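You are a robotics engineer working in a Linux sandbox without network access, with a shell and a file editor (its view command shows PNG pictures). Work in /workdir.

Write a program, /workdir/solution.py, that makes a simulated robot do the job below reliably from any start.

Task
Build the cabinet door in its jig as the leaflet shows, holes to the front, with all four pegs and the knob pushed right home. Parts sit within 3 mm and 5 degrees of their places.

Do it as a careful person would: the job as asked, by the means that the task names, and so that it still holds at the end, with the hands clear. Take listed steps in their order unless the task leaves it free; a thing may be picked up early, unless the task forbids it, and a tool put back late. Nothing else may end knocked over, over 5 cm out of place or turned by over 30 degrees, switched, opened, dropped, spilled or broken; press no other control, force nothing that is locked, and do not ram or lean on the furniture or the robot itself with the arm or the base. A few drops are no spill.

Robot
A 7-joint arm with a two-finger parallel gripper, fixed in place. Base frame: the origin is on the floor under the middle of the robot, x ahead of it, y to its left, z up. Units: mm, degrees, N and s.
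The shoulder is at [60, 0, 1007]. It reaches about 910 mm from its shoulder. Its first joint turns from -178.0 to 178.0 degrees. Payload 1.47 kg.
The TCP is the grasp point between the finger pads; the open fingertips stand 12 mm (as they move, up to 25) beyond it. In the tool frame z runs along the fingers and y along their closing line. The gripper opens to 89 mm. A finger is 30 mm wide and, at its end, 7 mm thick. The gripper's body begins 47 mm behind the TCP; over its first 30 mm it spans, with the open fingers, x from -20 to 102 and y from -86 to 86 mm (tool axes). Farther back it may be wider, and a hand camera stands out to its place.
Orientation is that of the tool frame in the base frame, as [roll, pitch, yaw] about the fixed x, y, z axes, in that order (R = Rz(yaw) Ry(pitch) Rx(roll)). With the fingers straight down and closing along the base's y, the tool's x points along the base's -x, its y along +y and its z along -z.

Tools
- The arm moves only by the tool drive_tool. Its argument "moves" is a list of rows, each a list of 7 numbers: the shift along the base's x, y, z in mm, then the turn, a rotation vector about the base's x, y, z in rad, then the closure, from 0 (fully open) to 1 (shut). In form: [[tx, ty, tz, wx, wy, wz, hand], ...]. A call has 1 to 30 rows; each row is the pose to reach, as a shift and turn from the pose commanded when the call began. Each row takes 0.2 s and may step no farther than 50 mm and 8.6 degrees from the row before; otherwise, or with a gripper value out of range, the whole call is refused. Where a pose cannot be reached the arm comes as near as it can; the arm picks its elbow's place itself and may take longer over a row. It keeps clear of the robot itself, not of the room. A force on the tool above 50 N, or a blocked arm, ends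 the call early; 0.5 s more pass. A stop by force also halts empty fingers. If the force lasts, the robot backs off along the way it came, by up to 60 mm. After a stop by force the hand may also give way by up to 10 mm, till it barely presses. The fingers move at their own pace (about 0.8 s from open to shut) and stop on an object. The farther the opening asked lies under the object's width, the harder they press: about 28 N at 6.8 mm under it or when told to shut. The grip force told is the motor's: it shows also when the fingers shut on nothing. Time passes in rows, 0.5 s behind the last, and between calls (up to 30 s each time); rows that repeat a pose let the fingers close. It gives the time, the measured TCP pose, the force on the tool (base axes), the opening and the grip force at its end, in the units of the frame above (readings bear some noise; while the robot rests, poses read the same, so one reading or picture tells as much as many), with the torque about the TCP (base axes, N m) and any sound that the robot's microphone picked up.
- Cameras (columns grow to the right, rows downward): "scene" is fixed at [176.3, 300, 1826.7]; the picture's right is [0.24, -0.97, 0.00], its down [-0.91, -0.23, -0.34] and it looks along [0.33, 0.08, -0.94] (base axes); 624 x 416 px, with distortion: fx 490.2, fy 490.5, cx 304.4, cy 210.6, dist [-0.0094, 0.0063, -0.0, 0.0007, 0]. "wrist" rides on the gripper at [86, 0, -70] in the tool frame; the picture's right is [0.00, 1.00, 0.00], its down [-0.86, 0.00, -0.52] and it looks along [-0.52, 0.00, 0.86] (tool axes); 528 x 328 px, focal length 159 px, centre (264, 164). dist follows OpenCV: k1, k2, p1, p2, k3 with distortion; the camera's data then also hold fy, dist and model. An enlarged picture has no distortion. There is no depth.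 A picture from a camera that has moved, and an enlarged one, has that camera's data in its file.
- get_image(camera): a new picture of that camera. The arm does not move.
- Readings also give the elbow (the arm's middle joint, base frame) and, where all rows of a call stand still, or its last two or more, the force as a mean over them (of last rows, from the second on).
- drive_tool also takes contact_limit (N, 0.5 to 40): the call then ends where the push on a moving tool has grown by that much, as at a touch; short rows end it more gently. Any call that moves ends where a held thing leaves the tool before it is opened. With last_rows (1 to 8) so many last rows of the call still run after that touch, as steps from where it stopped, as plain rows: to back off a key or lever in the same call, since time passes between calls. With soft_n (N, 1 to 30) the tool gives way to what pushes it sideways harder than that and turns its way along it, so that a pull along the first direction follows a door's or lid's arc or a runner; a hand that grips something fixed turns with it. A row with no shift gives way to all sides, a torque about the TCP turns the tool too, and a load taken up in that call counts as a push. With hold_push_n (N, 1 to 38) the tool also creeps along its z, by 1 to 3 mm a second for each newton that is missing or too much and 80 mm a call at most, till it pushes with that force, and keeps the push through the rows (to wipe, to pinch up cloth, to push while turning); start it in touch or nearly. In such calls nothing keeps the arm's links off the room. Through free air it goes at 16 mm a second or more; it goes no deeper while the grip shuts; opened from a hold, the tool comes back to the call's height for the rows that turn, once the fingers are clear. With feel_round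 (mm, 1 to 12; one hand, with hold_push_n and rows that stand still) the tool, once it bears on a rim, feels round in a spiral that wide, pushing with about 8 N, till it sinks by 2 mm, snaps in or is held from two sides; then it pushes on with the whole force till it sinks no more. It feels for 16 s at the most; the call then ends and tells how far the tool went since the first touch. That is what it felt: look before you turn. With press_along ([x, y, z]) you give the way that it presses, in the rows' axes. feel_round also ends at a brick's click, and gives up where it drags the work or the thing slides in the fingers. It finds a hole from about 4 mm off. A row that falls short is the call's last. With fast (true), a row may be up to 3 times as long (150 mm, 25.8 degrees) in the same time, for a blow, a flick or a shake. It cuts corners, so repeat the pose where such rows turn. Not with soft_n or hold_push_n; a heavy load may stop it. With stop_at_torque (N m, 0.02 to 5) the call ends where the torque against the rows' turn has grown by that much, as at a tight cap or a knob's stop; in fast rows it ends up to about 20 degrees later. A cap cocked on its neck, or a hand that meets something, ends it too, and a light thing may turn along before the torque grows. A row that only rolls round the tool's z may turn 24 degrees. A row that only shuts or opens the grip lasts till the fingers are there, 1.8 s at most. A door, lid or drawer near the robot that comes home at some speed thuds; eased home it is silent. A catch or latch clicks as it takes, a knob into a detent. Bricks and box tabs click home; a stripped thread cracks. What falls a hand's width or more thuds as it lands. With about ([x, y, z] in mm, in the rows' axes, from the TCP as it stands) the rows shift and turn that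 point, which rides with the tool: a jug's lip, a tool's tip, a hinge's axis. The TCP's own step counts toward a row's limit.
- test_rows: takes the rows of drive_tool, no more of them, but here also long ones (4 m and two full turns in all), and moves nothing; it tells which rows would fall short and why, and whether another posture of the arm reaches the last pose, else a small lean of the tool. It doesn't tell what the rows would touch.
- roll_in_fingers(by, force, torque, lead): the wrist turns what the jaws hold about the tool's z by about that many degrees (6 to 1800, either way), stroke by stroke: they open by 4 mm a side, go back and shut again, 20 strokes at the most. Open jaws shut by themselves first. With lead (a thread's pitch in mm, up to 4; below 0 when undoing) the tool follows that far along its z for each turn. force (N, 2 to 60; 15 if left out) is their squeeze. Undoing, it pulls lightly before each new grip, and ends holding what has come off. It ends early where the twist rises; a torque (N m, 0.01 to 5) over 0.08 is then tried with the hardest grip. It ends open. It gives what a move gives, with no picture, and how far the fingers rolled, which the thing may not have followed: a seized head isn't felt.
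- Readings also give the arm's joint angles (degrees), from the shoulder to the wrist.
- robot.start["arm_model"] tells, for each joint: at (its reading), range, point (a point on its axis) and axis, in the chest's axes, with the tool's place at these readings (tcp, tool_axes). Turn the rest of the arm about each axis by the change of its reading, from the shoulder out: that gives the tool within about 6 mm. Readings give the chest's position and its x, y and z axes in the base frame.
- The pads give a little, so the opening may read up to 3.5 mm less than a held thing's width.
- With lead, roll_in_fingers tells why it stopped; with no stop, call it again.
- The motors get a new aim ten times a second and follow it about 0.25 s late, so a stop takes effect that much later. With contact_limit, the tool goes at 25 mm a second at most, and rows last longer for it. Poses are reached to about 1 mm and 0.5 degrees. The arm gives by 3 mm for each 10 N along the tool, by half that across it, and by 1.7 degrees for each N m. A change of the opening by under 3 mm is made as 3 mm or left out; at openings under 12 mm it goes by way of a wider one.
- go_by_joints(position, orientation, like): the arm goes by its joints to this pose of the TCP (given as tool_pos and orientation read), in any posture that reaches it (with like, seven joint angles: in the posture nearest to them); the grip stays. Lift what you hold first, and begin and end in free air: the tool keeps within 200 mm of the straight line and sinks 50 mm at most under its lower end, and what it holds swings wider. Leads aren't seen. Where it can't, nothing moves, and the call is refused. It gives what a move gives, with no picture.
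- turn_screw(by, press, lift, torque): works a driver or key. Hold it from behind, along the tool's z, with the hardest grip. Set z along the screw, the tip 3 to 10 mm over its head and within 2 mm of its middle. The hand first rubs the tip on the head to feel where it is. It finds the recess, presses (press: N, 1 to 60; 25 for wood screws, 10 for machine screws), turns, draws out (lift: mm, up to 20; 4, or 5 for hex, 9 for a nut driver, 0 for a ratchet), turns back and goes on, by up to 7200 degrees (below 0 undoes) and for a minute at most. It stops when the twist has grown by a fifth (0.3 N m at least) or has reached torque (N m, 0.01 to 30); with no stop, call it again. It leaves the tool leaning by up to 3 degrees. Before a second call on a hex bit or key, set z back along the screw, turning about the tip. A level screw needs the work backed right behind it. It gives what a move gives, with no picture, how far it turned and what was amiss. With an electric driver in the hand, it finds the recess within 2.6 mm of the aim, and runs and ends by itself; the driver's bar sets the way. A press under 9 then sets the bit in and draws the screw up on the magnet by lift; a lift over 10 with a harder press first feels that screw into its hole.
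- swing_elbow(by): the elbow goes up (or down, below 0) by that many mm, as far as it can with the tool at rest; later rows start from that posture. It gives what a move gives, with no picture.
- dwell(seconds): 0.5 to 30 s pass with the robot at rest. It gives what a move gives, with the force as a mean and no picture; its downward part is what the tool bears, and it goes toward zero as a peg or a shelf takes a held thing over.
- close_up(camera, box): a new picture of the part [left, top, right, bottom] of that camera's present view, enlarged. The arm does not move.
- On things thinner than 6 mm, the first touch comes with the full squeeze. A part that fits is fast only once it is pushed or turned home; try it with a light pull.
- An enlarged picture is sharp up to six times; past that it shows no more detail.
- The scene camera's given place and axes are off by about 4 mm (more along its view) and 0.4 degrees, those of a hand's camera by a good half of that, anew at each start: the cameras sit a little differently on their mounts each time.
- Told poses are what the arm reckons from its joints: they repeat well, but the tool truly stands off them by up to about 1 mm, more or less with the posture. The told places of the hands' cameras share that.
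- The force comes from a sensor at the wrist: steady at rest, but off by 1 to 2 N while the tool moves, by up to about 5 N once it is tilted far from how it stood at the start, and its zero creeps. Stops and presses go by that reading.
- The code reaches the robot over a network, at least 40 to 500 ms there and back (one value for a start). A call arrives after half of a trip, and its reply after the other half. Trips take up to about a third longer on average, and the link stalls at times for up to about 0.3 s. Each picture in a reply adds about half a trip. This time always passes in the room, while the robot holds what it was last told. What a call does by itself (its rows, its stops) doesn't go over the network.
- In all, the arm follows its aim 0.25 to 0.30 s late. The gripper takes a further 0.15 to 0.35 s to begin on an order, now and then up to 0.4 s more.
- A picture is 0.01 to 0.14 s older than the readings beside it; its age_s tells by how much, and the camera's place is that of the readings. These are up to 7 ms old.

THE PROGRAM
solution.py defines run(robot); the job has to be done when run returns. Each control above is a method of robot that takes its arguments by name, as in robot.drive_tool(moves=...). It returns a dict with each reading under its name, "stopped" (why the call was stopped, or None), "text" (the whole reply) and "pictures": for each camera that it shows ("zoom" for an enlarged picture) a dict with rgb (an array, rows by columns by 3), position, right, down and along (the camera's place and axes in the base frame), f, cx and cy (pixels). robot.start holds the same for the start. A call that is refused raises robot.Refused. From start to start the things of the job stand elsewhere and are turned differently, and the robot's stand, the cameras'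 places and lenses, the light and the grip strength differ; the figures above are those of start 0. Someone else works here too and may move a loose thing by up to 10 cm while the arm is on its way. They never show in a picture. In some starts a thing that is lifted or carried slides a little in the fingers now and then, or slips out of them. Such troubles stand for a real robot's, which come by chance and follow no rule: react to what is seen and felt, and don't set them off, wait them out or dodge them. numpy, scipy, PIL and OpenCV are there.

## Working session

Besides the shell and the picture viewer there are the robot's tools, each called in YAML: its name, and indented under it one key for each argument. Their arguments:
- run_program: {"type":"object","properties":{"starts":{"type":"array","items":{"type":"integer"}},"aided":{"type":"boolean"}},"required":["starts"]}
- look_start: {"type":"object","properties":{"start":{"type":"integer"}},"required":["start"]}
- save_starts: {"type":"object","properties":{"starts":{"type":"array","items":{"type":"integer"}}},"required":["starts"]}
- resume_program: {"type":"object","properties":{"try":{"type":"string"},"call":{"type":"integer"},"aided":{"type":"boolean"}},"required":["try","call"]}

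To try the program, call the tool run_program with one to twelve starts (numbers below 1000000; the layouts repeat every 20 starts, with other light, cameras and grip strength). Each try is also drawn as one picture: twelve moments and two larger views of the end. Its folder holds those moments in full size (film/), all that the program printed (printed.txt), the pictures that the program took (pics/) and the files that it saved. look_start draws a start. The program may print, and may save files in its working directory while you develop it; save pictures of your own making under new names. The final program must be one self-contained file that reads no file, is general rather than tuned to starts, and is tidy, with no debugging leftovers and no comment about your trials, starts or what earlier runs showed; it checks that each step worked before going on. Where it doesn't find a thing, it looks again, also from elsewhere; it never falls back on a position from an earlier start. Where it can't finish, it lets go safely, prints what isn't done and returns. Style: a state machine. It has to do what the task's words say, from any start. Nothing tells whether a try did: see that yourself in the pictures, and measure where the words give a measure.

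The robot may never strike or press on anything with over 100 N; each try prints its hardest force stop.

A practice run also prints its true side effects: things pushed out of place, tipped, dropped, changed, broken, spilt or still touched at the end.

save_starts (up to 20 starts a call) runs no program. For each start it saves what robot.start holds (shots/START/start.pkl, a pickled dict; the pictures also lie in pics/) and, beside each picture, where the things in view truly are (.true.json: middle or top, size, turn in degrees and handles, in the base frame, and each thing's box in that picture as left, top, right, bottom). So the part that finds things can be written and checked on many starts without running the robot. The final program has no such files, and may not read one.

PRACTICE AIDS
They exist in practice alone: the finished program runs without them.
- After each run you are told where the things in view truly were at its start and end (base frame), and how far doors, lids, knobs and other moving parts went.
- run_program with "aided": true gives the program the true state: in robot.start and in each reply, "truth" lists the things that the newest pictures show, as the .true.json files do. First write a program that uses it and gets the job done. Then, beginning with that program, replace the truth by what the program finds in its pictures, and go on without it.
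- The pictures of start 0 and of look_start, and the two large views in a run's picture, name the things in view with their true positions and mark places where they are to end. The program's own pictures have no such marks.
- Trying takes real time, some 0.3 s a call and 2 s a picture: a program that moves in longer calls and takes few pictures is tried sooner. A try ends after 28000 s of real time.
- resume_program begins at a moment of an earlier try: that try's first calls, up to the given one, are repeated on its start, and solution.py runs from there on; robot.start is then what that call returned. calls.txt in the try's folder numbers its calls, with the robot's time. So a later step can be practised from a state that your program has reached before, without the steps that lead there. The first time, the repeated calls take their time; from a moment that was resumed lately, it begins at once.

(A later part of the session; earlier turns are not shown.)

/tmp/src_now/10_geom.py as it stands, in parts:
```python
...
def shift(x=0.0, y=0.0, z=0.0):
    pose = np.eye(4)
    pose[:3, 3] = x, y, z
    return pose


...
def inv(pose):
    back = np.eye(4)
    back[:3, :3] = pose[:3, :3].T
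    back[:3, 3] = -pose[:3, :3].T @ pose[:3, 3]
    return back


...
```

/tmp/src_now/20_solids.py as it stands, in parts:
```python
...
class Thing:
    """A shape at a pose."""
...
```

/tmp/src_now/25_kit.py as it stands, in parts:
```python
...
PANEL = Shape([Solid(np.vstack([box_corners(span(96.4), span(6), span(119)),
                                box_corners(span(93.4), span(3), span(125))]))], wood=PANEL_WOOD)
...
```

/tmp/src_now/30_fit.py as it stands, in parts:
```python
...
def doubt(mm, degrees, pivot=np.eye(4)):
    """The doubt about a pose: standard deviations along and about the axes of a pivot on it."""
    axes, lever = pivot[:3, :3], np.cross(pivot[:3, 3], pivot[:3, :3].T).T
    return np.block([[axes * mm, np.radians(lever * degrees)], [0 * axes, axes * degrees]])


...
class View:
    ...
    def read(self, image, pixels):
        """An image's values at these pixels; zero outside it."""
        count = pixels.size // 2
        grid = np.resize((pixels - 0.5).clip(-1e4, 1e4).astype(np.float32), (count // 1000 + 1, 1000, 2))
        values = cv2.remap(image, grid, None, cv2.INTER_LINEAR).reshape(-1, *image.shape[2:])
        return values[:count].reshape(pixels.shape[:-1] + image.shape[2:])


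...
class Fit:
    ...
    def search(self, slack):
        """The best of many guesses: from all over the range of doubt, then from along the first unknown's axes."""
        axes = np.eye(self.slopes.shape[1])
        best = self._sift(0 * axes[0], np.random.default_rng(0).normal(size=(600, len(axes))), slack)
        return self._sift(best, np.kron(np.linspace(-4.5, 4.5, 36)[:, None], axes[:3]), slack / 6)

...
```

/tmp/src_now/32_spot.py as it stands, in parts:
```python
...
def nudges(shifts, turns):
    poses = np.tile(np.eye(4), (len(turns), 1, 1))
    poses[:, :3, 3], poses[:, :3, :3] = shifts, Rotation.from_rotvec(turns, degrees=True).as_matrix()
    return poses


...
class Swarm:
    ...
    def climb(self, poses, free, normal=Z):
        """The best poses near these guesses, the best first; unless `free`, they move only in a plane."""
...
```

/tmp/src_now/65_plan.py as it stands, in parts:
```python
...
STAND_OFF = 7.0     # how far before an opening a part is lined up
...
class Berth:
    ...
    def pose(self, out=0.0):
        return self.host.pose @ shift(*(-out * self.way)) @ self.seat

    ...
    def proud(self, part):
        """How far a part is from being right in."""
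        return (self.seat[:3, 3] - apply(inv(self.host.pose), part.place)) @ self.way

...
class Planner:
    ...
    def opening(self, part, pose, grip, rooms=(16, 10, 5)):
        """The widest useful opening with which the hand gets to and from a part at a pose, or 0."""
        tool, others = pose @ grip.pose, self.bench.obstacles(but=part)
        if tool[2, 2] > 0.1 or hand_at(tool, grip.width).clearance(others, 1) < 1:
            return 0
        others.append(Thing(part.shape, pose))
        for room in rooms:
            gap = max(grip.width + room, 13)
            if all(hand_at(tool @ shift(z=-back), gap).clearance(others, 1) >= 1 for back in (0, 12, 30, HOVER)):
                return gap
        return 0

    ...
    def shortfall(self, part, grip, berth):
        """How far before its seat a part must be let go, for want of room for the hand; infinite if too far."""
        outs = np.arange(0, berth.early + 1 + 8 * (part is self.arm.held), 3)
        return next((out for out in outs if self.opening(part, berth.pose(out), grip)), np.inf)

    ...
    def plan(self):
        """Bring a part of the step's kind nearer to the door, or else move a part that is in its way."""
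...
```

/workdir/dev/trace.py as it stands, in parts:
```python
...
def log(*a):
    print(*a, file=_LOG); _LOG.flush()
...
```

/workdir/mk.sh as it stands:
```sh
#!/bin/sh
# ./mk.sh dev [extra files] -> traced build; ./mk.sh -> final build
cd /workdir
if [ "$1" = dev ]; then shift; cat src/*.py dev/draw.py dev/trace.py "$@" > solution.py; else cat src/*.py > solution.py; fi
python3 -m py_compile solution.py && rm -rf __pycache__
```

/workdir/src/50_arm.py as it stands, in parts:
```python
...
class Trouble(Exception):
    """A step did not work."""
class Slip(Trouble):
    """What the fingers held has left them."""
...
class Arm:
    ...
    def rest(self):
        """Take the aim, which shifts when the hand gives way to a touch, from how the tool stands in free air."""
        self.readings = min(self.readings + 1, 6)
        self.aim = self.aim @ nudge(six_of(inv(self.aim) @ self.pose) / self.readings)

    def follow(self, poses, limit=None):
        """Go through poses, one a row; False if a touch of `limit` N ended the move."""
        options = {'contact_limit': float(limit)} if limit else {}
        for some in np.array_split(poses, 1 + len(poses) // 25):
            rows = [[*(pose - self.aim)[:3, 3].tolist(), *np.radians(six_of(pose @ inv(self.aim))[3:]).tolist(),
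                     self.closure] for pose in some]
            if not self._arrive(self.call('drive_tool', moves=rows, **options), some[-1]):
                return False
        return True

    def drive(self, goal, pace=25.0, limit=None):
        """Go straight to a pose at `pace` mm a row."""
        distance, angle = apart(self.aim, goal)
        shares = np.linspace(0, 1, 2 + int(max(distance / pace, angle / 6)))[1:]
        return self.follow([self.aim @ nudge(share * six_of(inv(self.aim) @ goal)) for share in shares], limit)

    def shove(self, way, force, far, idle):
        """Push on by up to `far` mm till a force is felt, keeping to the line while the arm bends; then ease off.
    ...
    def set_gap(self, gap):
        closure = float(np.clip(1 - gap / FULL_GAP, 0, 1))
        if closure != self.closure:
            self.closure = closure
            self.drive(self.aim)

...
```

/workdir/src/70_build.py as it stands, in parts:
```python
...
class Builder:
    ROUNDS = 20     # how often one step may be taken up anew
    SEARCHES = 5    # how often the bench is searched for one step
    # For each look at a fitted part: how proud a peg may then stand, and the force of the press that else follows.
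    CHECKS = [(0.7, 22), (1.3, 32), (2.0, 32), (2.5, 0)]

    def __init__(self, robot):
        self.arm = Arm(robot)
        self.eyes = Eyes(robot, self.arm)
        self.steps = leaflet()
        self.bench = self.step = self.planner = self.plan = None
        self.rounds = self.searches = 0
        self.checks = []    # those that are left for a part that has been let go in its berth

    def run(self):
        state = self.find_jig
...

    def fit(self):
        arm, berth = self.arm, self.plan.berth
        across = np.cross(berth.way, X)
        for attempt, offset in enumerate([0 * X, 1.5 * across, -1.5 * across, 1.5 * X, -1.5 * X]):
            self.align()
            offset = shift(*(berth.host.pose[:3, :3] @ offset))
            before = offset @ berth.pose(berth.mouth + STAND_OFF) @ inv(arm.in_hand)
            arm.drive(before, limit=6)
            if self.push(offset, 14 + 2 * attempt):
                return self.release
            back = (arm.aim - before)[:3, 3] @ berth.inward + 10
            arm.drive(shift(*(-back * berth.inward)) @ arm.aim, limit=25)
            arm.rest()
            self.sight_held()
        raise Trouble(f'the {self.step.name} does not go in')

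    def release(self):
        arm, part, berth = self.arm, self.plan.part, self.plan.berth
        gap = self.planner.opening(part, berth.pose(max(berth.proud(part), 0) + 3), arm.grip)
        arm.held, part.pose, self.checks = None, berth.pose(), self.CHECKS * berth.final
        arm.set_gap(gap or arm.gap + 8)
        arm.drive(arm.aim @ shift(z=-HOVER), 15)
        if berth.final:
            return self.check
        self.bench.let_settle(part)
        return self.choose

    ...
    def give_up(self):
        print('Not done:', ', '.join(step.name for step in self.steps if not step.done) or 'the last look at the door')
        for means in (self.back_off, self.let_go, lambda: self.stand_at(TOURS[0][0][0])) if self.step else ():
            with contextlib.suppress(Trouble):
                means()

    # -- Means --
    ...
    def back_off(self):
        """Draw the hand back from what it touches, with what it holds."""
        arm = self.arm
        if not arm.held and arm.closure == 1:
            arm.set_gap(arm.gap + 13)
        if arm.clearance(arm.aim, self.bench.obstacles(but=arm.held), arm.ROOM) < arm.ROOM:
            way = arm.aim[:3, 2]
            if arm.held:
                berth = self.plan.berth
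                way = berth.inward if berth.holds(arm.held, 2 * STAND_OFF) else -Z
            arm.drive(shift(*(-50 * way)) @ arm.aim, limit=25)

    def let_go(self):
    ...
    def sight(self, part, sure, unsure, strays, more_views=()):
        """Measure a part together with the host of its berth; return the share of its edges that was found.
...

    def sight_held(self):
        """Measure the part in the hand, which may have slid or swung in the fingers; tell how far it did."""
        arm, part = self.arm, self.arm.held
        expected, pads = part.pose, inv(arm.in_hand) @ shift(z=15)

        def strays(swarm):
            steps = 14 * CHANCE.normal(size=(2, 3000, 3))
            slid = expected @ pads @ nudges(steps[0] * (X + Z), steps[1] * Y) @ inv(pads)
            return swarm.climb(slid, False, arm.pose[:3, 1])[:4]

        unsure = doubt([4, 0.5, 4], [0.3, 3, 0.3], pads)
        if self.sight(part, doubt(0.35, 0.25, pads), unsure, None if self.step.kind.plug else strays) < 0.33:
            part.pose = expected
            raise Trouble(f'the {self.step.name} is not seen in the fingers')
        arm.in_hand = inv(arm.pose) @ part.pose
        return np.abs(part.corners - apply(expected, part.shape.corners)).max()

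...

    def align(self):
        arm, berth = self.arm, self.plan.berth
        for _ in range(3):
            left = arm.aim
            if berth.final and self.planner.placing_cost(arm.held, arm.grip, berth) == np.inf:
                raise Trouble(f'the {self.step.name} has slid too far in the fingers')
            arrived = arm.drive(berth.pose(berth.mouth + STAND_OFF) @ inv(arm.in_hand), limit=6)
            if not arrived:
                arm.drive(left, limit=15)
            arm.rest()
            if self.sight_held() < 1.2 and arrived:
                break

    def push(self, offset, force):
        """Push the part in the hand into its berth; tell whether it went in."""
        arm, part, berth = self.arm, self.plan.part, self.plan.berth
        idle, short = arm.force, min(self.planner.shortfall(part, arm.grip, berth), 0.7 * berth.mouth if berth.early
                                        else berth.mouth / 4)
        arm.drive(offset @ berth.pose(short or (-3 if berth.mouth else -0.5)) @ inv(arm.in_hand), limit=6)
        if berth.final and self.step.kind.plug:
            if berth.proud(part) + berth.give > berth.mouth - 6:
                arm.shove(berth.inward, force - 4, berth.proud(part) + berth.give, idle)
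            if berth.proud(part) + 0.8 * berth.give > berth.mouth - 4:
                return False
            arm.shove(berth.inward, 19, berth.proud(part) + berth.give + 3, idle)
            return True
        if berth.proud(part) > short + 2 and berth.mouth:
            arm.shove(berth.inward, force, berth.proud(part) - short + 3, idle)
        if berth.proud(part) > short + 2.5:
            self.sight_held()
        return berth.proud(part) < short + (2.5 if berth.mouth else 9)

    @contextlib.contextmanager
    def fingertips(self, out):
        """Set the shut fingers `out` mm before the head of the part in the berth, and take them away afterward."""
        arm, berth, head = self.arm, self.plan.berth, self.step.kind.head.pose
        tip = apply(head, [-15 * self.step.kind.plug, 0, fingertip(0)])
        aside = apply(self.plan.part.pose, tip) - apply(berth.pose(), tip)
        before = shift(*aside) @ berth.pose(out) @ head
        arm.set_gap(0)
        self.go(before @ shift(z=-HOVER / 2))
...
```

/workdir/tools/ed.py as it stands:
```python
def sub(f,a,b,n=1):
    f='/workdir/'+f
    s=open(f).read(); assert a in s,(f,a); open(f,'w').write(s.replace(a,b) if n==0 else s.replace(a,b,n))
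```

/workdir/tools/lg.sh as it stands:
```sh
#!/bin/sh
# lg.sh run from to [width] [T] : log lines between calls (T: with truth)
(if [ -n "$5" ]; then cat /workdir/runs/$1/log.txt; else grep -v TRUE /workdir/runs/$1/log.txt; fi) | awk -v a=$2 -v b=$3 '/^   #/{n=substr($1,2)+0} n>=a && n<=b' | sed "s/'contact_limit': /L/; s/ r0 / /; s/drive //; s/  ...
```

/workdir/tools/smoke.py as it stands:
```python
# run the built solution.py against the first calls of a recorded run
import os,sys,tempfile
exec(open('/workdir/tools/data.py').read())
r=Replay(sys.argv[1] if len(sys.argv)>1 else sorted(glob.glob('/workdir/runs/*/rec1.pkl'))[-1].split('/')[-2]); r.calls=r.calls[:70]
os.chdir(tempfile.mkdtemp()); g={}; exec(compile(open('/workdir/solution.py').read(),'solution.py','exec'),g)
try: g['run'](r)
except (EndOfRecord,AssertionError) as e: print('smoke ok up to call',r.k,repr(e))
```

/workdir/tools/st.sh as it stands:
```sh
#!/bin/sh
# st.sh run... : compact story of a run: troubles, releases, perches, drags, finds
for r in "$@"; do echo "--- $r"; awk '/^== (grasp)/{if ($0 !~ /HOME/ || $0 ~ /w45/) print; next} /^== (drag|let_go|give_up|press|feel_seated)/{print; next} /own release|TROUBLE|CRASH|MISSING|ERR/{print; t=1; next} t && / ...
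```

View /tmp/a.jpg

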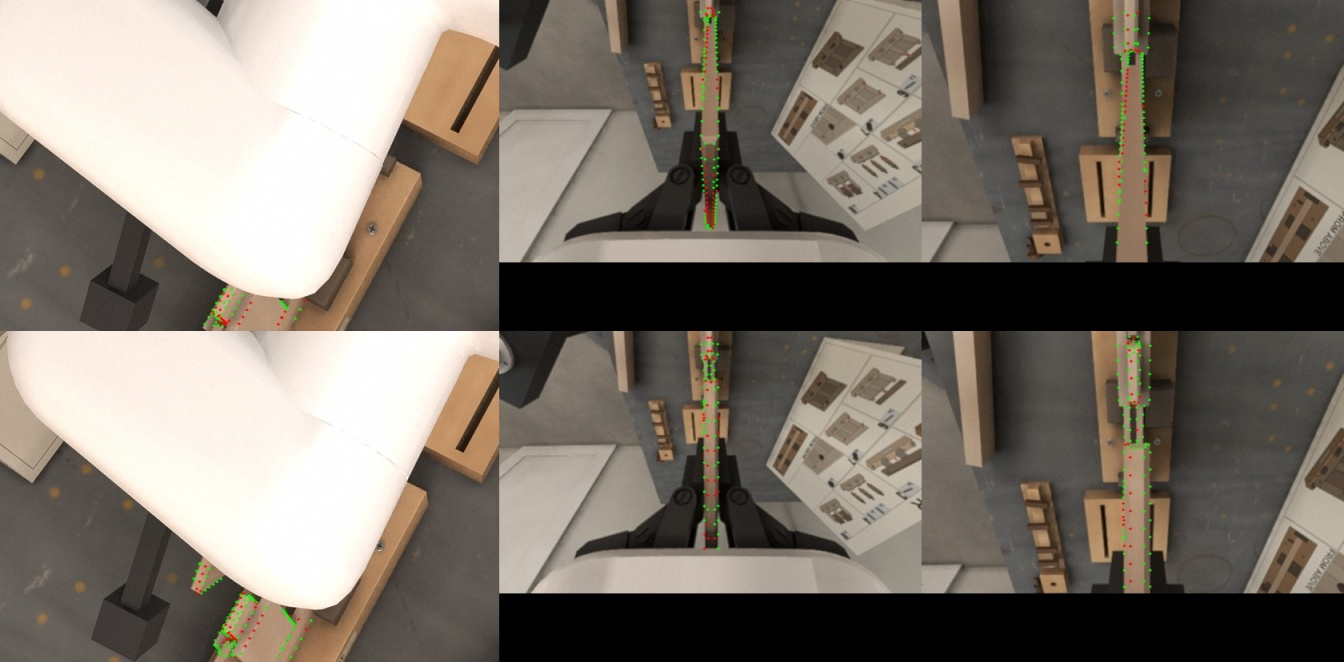

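```bash
cd /workdir && cat tools/replay.py; grep -n -B6 -A6 "right panel has slid" runs/025_start46/log.txt | sed "s/'contact_limit': /L/; s/  */ /g" | cut -c1-200
```

```text
exec(open('/workdir/tools/data.py').read())
NAMES={id(v):k for k,v in list(globals().items()) if isinstance(v,Shape)}
def upto(run,n):
    """replay with the run's own source"""
    src=open(f'/workdir/runs/{run}/solution.py').read().split('# ======================= dev tracing')[0]
    g={'__name__':'__main__'}; exec(compile(src,'old','exec'),g); return g
631- #355 t519 drive n3 [-2.5 2.6 12.4] r0 -> [ 55.7 -0.3 293.6] F [-1 0 4] gap 6.1 
632- TRUE door panel [ 65.5 0.5 263. ] y-1 t91
633- M046 sight 0.39 PANEL at [ 53.2 -0.9 263.1] d [-8.7 -0.2 1.3] [0.2 2.6 0.2] ERR [-12.3 -1.4 0.1] host [ 0.2 -0.1 0.4 0.1 -0. 0. ] proud 123.2
634- #359 t524 drive n2 [-0. -0. 42.3] r0 {L25.0} -> [ 55.9 -1.1 334.3] F [0 0 0] gap 6.1 
635- TRUE door panel [ 65.5 -0.9 304. ] y-1 t91
636- M047 sight 0.56 PANEL at [ 63.7 -1.7 306.1] d [10.4 -0. 2.3] [ -0. -35.4 -0.8] ERR [-1.8 -0.8 2.1] host [-0.1 -0.4 0.5 0.1 -0. -0. ] proud 166.1
637:!! TROUBLE the right panel has slid too far in the fingers
638-== recover right panel cpu 159 
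639-== let_go right panel cpu 159 
640- #363 t528 drive n5 [ -33.7 -93.3 -153.3] r0 -> [ 22.2 -94.3 180.5] F [0 0 0] gap 6.1 
641- TRUE door panel [ 31.9 -94.9 150. ] y-1 t91
642- #364 t529 drive n2 [ -0. -0. -24.8] r0 -> [ 22.1 -93.8 156.3] F [0 0 0] gap 6.1 
643- TRUE door panel [ 31.9 -93.4 126. ] y-0 t91
```

```bash
cd /workdir && cat > tools/pushes.py <<'E'
import sys,re,glob
# for each non-plug push: where it stopped, and how the shove went
for f in sorted(sum([glob.glob(f'/workdir/runs/{a}*/log.txt') for a in sys.argv[1:]],[])):
    L=[l for l in open(f) if 'TRUE' not in l]; name=None; out=[]
    for i,l in enumerate(L):
        if l.startswith('== '): name=l.split(' cpu')[0][3:]
        m=re.match(r"\s+#(\d+) t\d+ drive n\d+ \[(.*?)\] r\d+ \{'contact_limit': 6.0\} -> \[(.*?)\].*touch",l)
        if m and name.startswith('fit') and 'peg' not in name and name!='fit knob':
            z=float(m[3].split()[2]); zs=[]; j=i+1
            while j<len(L) and re.match(r"\s+#\d+ t\d+ drive n\d+ \[.*?\] r\d+  ->",L[j]):
                k=re.search(r"-> \[(.*?)\] F \[(.*?)\]",L[j]); zs.append((float(k[1].split()[2]),int(k[2].split()[2]))); j+=1
            if zs and (z-zs[-1][0]>1.5 or 'release' not in L[j]): out.append('%s #%s z%.0f>%.0f F%s %s'%(name[4:],m[1],z,zs[-1][0],','.join(str(a[1]) for a in zs[:6]),'ok' if any('== release' in x for x in L[j:j+2]) else 'NO'))
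    if out: print(f.split('/')[-2],' | '.join(out))
E
python3 tools/pushes.py 016 017 019 02
```

```text
023_start20 right rail #120 z192>192 F3,7,10,11,12,14 ok | left panel #154 z190>190 F5,8,12,13,14,16 NO | left panel #174 z190>190 F5,8,11,14,15,18 NO | left panel #194 z298>298 F4,7,11,15,15,18 NO | left panel #215 z190>190 F4,7,11,15,17,19 NO
025_start42 left panel #214 z220>220 F4,8,11,14,0 NO | right panel #263 z205>204 F4,7,11,13,15,0 ok
025_start46 left panel #194 z181>181 F6,10,12,14,17,1 NO | left panel #213 z324>288 F5,9,11,11,10,9 NO | right panel #306 z324>279 F5,8,11,11,10,10 NO | right panel #348 z295>294 F5,9,11,14,15,18 NO
```

```bash
cd /workdir && tools/lg.sh 023_start20 152 162 170 T; tools/st.sh 023_start20 | tail -12
```

```text
 #153 t273 n1 [1.4 0.3 -0.] {L6.0} -> [-57. 0.6 334.2] F [0 0 0] gap 6.1 
 TRUE door panel [-65.3 1.3 293.] y0 t90
 #154 t280 n7 [-0. -1.1 -156.] {L6.0} -> [-56.2 0.1 189.9] F [0 0 1] gap 6.1 row 7: touch 
 TRUE door panel [-65.3 1.3 149.] y0 t90
 TRUE middle rail [-1.7 1.7 140.] y0 t90
 #155 t281 n1 [-0. -0. -3.] -> [-56.4 0.3 189.7] F [0 1 5] gap 6.1 
 TRUE door panel [-65.3 1.3 148.] y0 t90
 #156 t282 n1 [0.2 -0.1 -3.] -> [-56.5 -0. 189.6] F [-1 0 8] gap 6.1 
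 TRUE door panel [-65.3 1.3 148.] y0 t91
 #157 t283 n1 [0.1 -0.1 -3.] -> [-56.7 0.3 189.4] F [-1 -1 12] gap 6.1 
 #158 t284 n1 [0.3 -0.8 -1.5] -> [-56.5 0. 189.4] F [-1 -1 13] gap 6.1 
 #159 t285 n1 [-0. -0.4 -1.5] -> [-56.5 0.2 189.5] F [-1 -1 14] gap 6.1 
 #160 t286 n1 [-0.1 -0.5 -1.5] -> [-56.6 -0.2 189.4] F [-1 0 16] gap 6.1 
 TRUE middle rail [-2.4 1. 140.] y0 t90
 #161 t287 n3 [-0.8 2.1 13.] -> [-56.1 -0.1 190.] F [0 1 1] gap 6.1 
 TRUE door panel [-64.6 0.5 149.] y0 t90
 M022 sight 0.72 PANEL at [-63.5 -0.1 148.9] d [-0. 0.2 0.1] [0. 0. -0.] err [1.1 -0.7 -0.1] host [-0.5 -0.3 0.2 -0.2 -0. -0.1] proud 9.1
 M044 confirm True 81/ 78 PEG at [236.5 -143.6 26.8] d [-0.6 0.1 -0.1] [0. 0.6 0.2] ERR [-0.5 -2.9 0.8]
 TRUE square peg [236.3 -140. 26.] y2 t90
 M045 sight 0.55 PEG at [-127.9 -83.2 69.8] d [0.1 0.1 -0.2] [-0.2 0. -0.] ERR [1.1 -2.7 0.8] host [-0. 0.2 -0.1 0.2 -0. 0.] proud 71.8
 TRUE square peg [-128. -31.1 69.] y0 t90
 M046 sight 0.64 PEG at [-127.2 -33.8 69.9] d [0.2 0. -0.2] [-0.1 0. 0.2] ERR [0.8 -2.7 0.9] host [-0.2 -0.7 -0.2 -0.6 -0. -0.] proud 22.4
 TRUE square peg [-128.7 -30.3 70.] y0 t90
 M047 sight 0.79 PEG at [-128.5 -13.8 69.7] d [-0.7 -2.5 -0.2] [0.1 0. -0.1] ERR [1.1 -4. 0.7] host [-0.6 -0.5 -0.6 -0.5 0. -0.1] proud 2.6
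== press lower left peg cpu 131 
 M048 sight 0.79 PEG at [-128.2 -15.8 69.5] d [0.3 -2. -0.2] [0.1 -0. 0.] ERR [1.4 -6. 0.5] host [-0.5 -0.2 -0.4 -0.4 -0. -0.1] proud 4.8
== press lower left peg cpu 131 
 M049 sight 0.72 PEG at [-128.2 -14.8 69.4] d [-0. 1. -0.2] [0.1 0. -0.1] ERR [1.4 -5. 0.4] host [-0.4 -0.4 -0.3 -0.4 -0. -0.1] proud 3.7
== give_up lower left peg cpu 131 
```

```bash
cd /workdir && grep -v TRUE runs/025_start52/log.txt | grep -n -m1 -B14 -A8 "TROUBLE a pose" | sed "s/'contact_limit': /L/; s/  */ /g" | cut -c1-260; grep -v TRUE runs/025_start46/log.txt | grep -A14 M007 | sed "s/'contact_limit': /L/; s/  */ /g" | cut -c1-200
```

```text
31-== grasp hinge stile cpu 44 grip w19 c0 gap 35 [ 0. 0. -1.] HOME
32- #32 t95 drive n1 [-0. 0.1 0.1] r0 -> [ -9.5 -74.9 91.3] F [0 0 0] gap 35.1 
33- #33 t98 drive n3 [ 0. 0. -60.] r0 {L8.0} -> [ -9. -75.8 31.5] F [0 0 0] gap 35.1 
34- #34 t100 drive n1 [0. 0. 0.] r0 -> [ -9. -75.7 31.9] F [0 0 0] gap 18.9 
35- #35 t102 drive n2 [ 0. 0. 35.] r0 {L38.0} -> [ -9. -75.7 67. ] F [ 0 0 -1] gap 18.9 
36- #36 t103 drive n1 [ 0. 0. 25.] r0 -> [ -9. -75.9 91.9] F [ 0 0 -2] gap 18.9 
37- #37 t105 drive n6 [ 12. -28.9 35.6] r35 -> [ 2.5 -104.4 127.8] F [-1 1 -2] gap 18.9 
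38- #38 t106 drive n2 [ 4. 14.5 -25. ] r0 -> [ 7.2 -89.9 102.8] F [ 0 1 -2] gap 18.9 
39-** own release of hinge stile at [ 7. -95. 95.] -1
40- #39 t108 drive n1 [0. 0. 0.] r0 -> [ 6.9 -90.1 102.1] F [0 1 0] gap 59.9 
41- #40 t110 drive n1 [0. 0. 0.] r0 -> [ 6.9 -90.1 102. ] F [0 0 0] gap 0.0 
42-== trace_slip hinge stile cpu 44 
43- #41 t112 drive n1 [0. 0. 0.] r0 -> [ 6.9 -90.1 102. ] F [0 0 0] gap 12.9 
44- #42 t113 drive n3 [-0.9 28.7 41. ] r0 {L25.0} -> [ 6.5 -86.9 109. ] F [0 1 0] gap 12.9 out of reach, approached as far as the arm can: row 1 (row 1: the arm is stretched; short by 9.0 mm and 0.0 degrees) [ 39 73 -14 22 5 120 75]
45:!! TROUBLE a pose is out of reach
46-== recover hinge stile cpu 44 
47- #43 t114 drive n3 [-1. 28.7 41. ] r0 {L25.0} -> [ 6.2 -86.6 110.2] F [0 0 0] gap 12.9 out of reach, approached as far as the arm can: row 1 (row 1: the arm is stretched; short by 16.0 mm and 0.0 degrees) [ 39 73 -14 22 5 120 75]
48-!! TROUBLE a pose is out of reach
49-== recover hinge stile cpu 44 
50- #44 t115 drive n3 [-1. 28.7 41. ] r0 {L25.0} -> [ 5.5 -87.1 111.8] F [0 0 0] gap 12.9 out of reach, approached as far as the arm can: row 1 (row 1: the arm is stretched; short by 16.0 mm and 0.0 degrees) [ 39 73 -14 21 5 120 75]
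51-!! TROUBLE a pose is out of reach
52-== recover hinge stile cpu 44 
53- #45 t116 drive n3 [-1. 28.7 41. ] r0 {L25.0} -> [ 5.6 -87.1 113.2] F [0 0 0] gap 12.9 out of reach, approached as far as the arm can: row 1 (row 1: the arm is stretched; short by 15.0 mm and 0.0 degrees) [ 39 73 -14 22 5 120 75]
 M007 confirm True 0/ 34 61/ 57 0/ 57 0/ 57/ 60 HINGE_STILE at [-21. 24.2 102.7] d [-22.8 -5.8 0.2] [-0. 0.1 -0. ] ERR [-22.2 1.5 0.7]
== grasp hinge stile cpu 100 grip w19 c0 gap 35 [-0. -0. -1.] HOME
 #85 t198 drive n1 [-22.7 -5.9 0.1] r0 -> [-20.3 23.7 172.1] F [0 0 0] gap 34.3 
 #86 t201 drive n3 [ -0.1 -0. -60. ] r0 {L8.0} -> [-20.5 24.1 111.5] F [0 0 0] gap 34.3 
 #87 t202 drive n1 [0. 0. 0.] r0 -> [-20.8 23.9 111.8] F [0 0 0] gap 18.7 
 #88 t204 drive n2 [ 0. 0. 35.] r0 {L38.0} -> [-20.3 24. 146.9] F [ 0 0 -1] gap 18.7 
== carry hinge stile cpu 100 
 #89 t206 drive n3 [ 20.9 -74.1 -28.1] r0 -> [ 0.7 -49.8 118.8] F [ 0 0 -2] gap 18.7 
 M008 sight 0.70 HINGE_STILE at [ 21.9 -49.6 109.7] d [21.2 0.3 0.4] [-0. 0. 0.1] err [-1. 0.7 -0.3] host [ 0.5 0.1 -0.1 -0. 0. 0. ] proud 47.4
== fit hinge stile cpu 102 
 #92 t210 drive n3 [-20.8 49.8 -0.6] r0 {L6.0} -> [-20.5 -0.3 118.4] F [ 0 0 -2] gap 18.7 
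 M009 sight 0.75 HINGE_STILE at [ 0.8 -0.4 109.3] d [ 0.2 -0.3 0. ] [0.1 0. 0. ] err [-0.3 1. 0.3] host [ 0.6 0. -0.1 0.2 0. 0. ] proud 46.9
 #95 t211 drive n1 [-0.1 -0. 0. ] r0 {L6.0} -> [-20.6 0. 117.9] F [ 0 0 -1] gap 18.7 
 #96 t214 drive n3 [ -0. 0.1 -50. ] r0 {L6.0} -> [-20.2 -0.1 71.8] F [0 0 1] gap 18.7 stopped in row 3: touch 
== release hinge stile cpu 102 
```

View /workdir/runs/025_start46/m007.jpg

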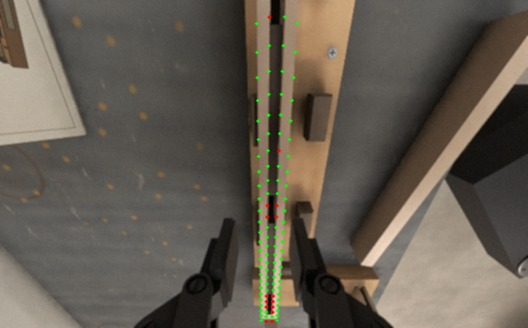

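```bash
cd /workdir && cp -r src v/src_025
python3 - <<'E'
exec(open('tools/ed.py').read())
s=open('src/70_build.py').read()
a=s.index("    def fit(self):"); b=s.index("    def release(self):")
s=s[:a]+'''    def fit(self):
        """Line the part up and put it in; if it does not go in, draw it back and measure it anew."""
        arm, berth = self.arm, self.plan.berth
        plug = berth.final and self.step.kind.plug
        for attempt in range(5 if plug else 3):
            self.align()
            if self.push(attempt) if plug else self.lower():
                return self.release
            back = berth.mouth + STAND_OFF + 10 - berth.proud(arm.held)
            arm.drive(shift(*(-back * berth.inward)) @ arm.aim, limit=25)
            if not plug:
                arm.drive(shift(*(berth.nominal[:3, :3] @ berth.lead)) @ arm.aim, limit=6)
            arm.rest()
            self.sight_held()
        raise Trouble(f'the {self.step.name} does not go in')

'''+s[b:]
a=s.index("    def push(self, offset, force):"); b=s.index("    @contextlib.contextmanager")
s=s[:a]+'''    def lower(self):
        """Lower the part into its berth, trying a little to each side where it meets a rim; tell whether it is in."""
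        arm, part, berth = self.arm, self.plan.part, self.plan.berth
        short = min(self.planner.shortfall(part, arm.grip, berth), (0.7 if berth.early else 0.25) * berth.mouth)
        seated = berth.pose(short or (-3 if berth.mouth else -0.5)) @ inv(arm.in_hand)
        for x, y in self.TRIES:
            goal = shift(*(berth.nominal[:3, :2] @ [x, y])) @ seated
            arm.drive(shift(z=(arm.aim - goal)[2, 3]) @ goal, limit=6)
            arm.drive(goal, pace=1.5, limit=5)
            if berth.proud(part) < short + (5 if berth.mouth else 9):
                return True
            arm.drive(shift(z=4) @ arm.aim)
            arm.rest()
        return berth.proud(part) < short + berth.mouth / 4

    def push(self, attempt):
        """Push the plug in the hand into its hole; tell whether it went in."""
        arm, part, berth = self.arm, self.plan.part, self.plan.berth
        aside = shift(*(berth.nominal[:3, [0, 2]] @ self.TRIES[attempt]))
        arm.drive(aside @ berth.pose(berth.mouth + STAND_OFF) @ inv(arm.in_hand), limit=6)
        idle = arm.force
        arm.drive(aside @ berth.pose(-3) @ inv(arm.in_hand), limit=6)
        if berth.proud(part) + berth.give > berth.mouth - 6:
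            arm.shove(berth.inward, 10 + 2 * attempt, berth.proud(part) + berth.give, idle)
        if berth.proud(part) + 0.8 * berth.give > berth.mouth - 4:
            return False
        arm.shove(berth.inward, 19, berth.proud(part) + berth.give + 3, idle)
        return True

'''+s[b:]
open('src/70_build.py','w').write(s)
sub('src/70_build.py',"""(2.0, 32), (2.5, 0)]
""","""(2.0, 32), (2.5, 0)]
    # Where a part is tried in its opening: how far along the jig and how far across it.
    TRIES = [(0, 0), (0, -1.4), (0, 1.4), (1.5, 0), (-1.5, 0), (3, 0), (-3, 0)]
""")
sub('src/70_build.py',"""            arm.drive(shift(*(-50 * way)) @ arm.aim, limit=25)
""","""            with contextlib.suppress(Trouble):
                arm.drive(shift(*(-50 * way)) @ arm.aim, limit=25)
""")
sub('src/70_build.py',"""    def sight_held(self):
        \"\"\"Measure the part in the hand, which may have slid or swung in the fingers; tell how far it did.\"\"\"""",
"""    def sight_held(self, slid=True):
        \"\"\"Measure the part in the hand, which may have `slid` or swung in the fingers; tell how far it did.\"\"\"""")
sub('src/70_build.py',"""            slid = expected @ pads @ nudges(steps[0] * (X + Z), steps[1] * Y) @ inv(pads)
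            return swarm.climb(slid, False, arm.pose[:3, 1])[:4]

        unsure = doubt([4, 0.5, 4], [0.3, 3, 0.3], pads)
        if self.sight(part, doubt(0.35, 0.25, pads), unsure, None if self.step.kind.plug else strays) < 0.33:""",
"""            poses = expected @ pads @ nudges(steps[0] * (X + Z), steps[1] * Y) @ inv(pads)
            return swarm.climb(poses, False, arm.pose[:3, 1])[:4]

        sure = doubt(0.35, 0.25, pads)
        unsure = doubt([4, 0.5, 4], [0.3, 3, 0.3], pads) if slid else sure
        if self.sight(part, sure, unsure, strays if slid and not self.step.kind.plug else None) < 0.33:""")
sub('src/70_build.py',"""    def align(self):
        arm, berth = self.arm, self.plan.berth
""","""    def align(self):
        \"\"\"Line the part up before its opening. A panel is seen edge-on, which tells little in front of other wood.\"\"\"
        arm, berth = self.arm, self.plan.berth
""")
sub('src/70_build.py',"if self.sight_held() < 1.2 and arrived:","if self.sight_held(arm.held.shape is not PANEL) < 1.2 and arrived:")
sub('src/65_plan.py',"""        others.append(Thing(part.shape, pose))
""","""        others += [Thing(part.shape, pose)] * (part is not self.arm.held)
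""")
E
cat dev/fault.py dev/flat.py; cat tools/fakeall.sh
```

```text
# ======================= dev: own releases on the way, to test the recovery =======================
_F = {'rng': None, 'rows': None, 'todo': None}
def _frng(arm):
    if _F['rng'] is None:
        _F['rng'] = np.random.default_rng(int(np.asarray(arm.robot.start['pictures']['scene']['rgb']).sum()) % 100000 + FAULT_SEED)
    return _F['rng']
FAULT_SEED = 0
def FAULT_STEPS(rng):
    return {int(rng.choice([0, 6])), int(rng.choice([1, 2, 3])), int(rng.choice([4, 5])), int(rng.choice([7, 8, 9, 10, 11, 11]))}
_carry = Builder.carry
@functools.wraps(_carry)
def carry(self):
    arm = self.arm; rng = _frng(arm)
    if _F['todo'] is None: _F['todo'] = FAULT_STEPS(rng)
    k = self.steps.index(self.step)
    if k in _F['todo']:
        _F['todo'].remove(k)
        rows = []
        real = (arm.aim, arm.joints, arm.pose)
        def follow(poses, limit=None):
            rows.extend(poses); arm.aim = poses[-1]; return True
        def nocall(*a, **k): raise StopIteration
        arm.follow, arm.call = follow, nocall
        try: self.go(self.plan.berth.porch @ inv(arm.in_hand))
        except StopIteration: pass
        finally: del arm.follow, arm.call
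        arm.aim = real[0]
        n = int(rng.integers(1, len(rows) + 1))
        arm.follow(rows[:n])
        log('** own release of', self.step.name, 'at', apply(inv(_J()), arm.held.place).round(), n, len(rows))
        part, arm.held = arm.held, None
        arm.set_gap(arm.gap + 8); arm.set_gap(0); arm.held = part
        raise Trouble('the held thing left the tool')
    return _carry(self)
Builder.carry = carry
# ======================= dev: let each stile fall flat by an own release; stop after the knob stile =======================
_F = {'rng': None, 'todo': {0, 6}}
_carry = Builder.carry
@functools.wraps(_carry)
def carry(self):
    arm = self.arm
    if _F['rng'] is None:
        _F['rng'] = np.random.default_rng(int(np.asarray(arm.robot.start['pictures']['scene']['rgb']).sum()) % 100000)
    rng = _F['rng']; k = self.steps.index(self.step)
    if k in _F['todo']:
        _F['todo'].remove(k)
        J = self.bench.jig.pose; part = arm.held
        roll = rng.choice([-1, 1]); y = rng.uniform(-105, -75)
        goal = J @ shift(rng.uniform(-20, 20), y + 10 * roll, (95 if k == 0 or roll > 0 else 260)) @ turn(Z, rng.uniform(-4, 4)) @ turn(X, roll * (35 if k == 0 or roll > 0 else 15))
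        self.go(goal @ inv(arm.in_hand))
        log('** own release of', self.step.name, 'at', apply(inv(_J()), part.place).round(), roll)
        arm.held = None
        arm.set_gap(60); arm.set_gap(0)
        raise Slip('own release')
    return _carry(self)
Builder.carry = carry
_choose = Builder.choose
@functools.wraps(_choose)
def choose(self):
    return None if self.steps[6].part else _choose(self)
Builder.choose = choose
cd /workdir; (timeout 550 python3 -u tools/fake.py $1 > /tmp/o1 2>&1 & timeout 550 python3 -u tools/fake.py $2 > /tmp/o2 2>&1; wait); cat /tmp/o1 /tmp/o2 | uniq | sed -E 's/[A-Z]{3} c0 g16 0\/-?[0-9]+>0\/-?[0-9]+ s[0-5],[0-5] \| //g; s/PEG c[0-9]+ g1[06] 25\/[0-9]+v>25\/90v s[0-9],[0-9] \| //g' | cut -c1-420
```

```bash
cd /workdir && python3 - <<'E'
exec(open('tools/ed.py').read())
sub('dev/fault.py',"""        part, arm.held = arm.held, None
        arm.set_gap(arm.gap + 8); arm.set_gap(0); arm.held = part
        raise Trouble('the held thing left the tool')""","""        arm.held = None
        arm.set_gap(arm.gap + 8); arm.set_gap(0)
        raise Slip('own release')""")
E
export OMP_NUM_THREADS=1; sh tools/fakeall.sh "0" "6"; ./mk.sh dev && python3 tools/smoke.py 024_start3
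```

```text
0 52s rows 1304 y-166 END c15 g16 18/89v>18/89v s0,0 | PAN c12 g16 32/0v>32/180v s0,0 | PAN c6 g16 16/0^>16/0^ s0,0 | KNO c19 g16 45/59^>45/90v s0,1
6 11s rows 1210 y-170 PAN c3 g16 0/180>0/-180 s0,0 | PEG c16 g5 25/82v>25/90v s2,0 | KNO c30 g10 14/-74>18/90v s0,0
smoke ok up to call 38 AssertionError((38, 'drive_tool', 'close_up'))
```

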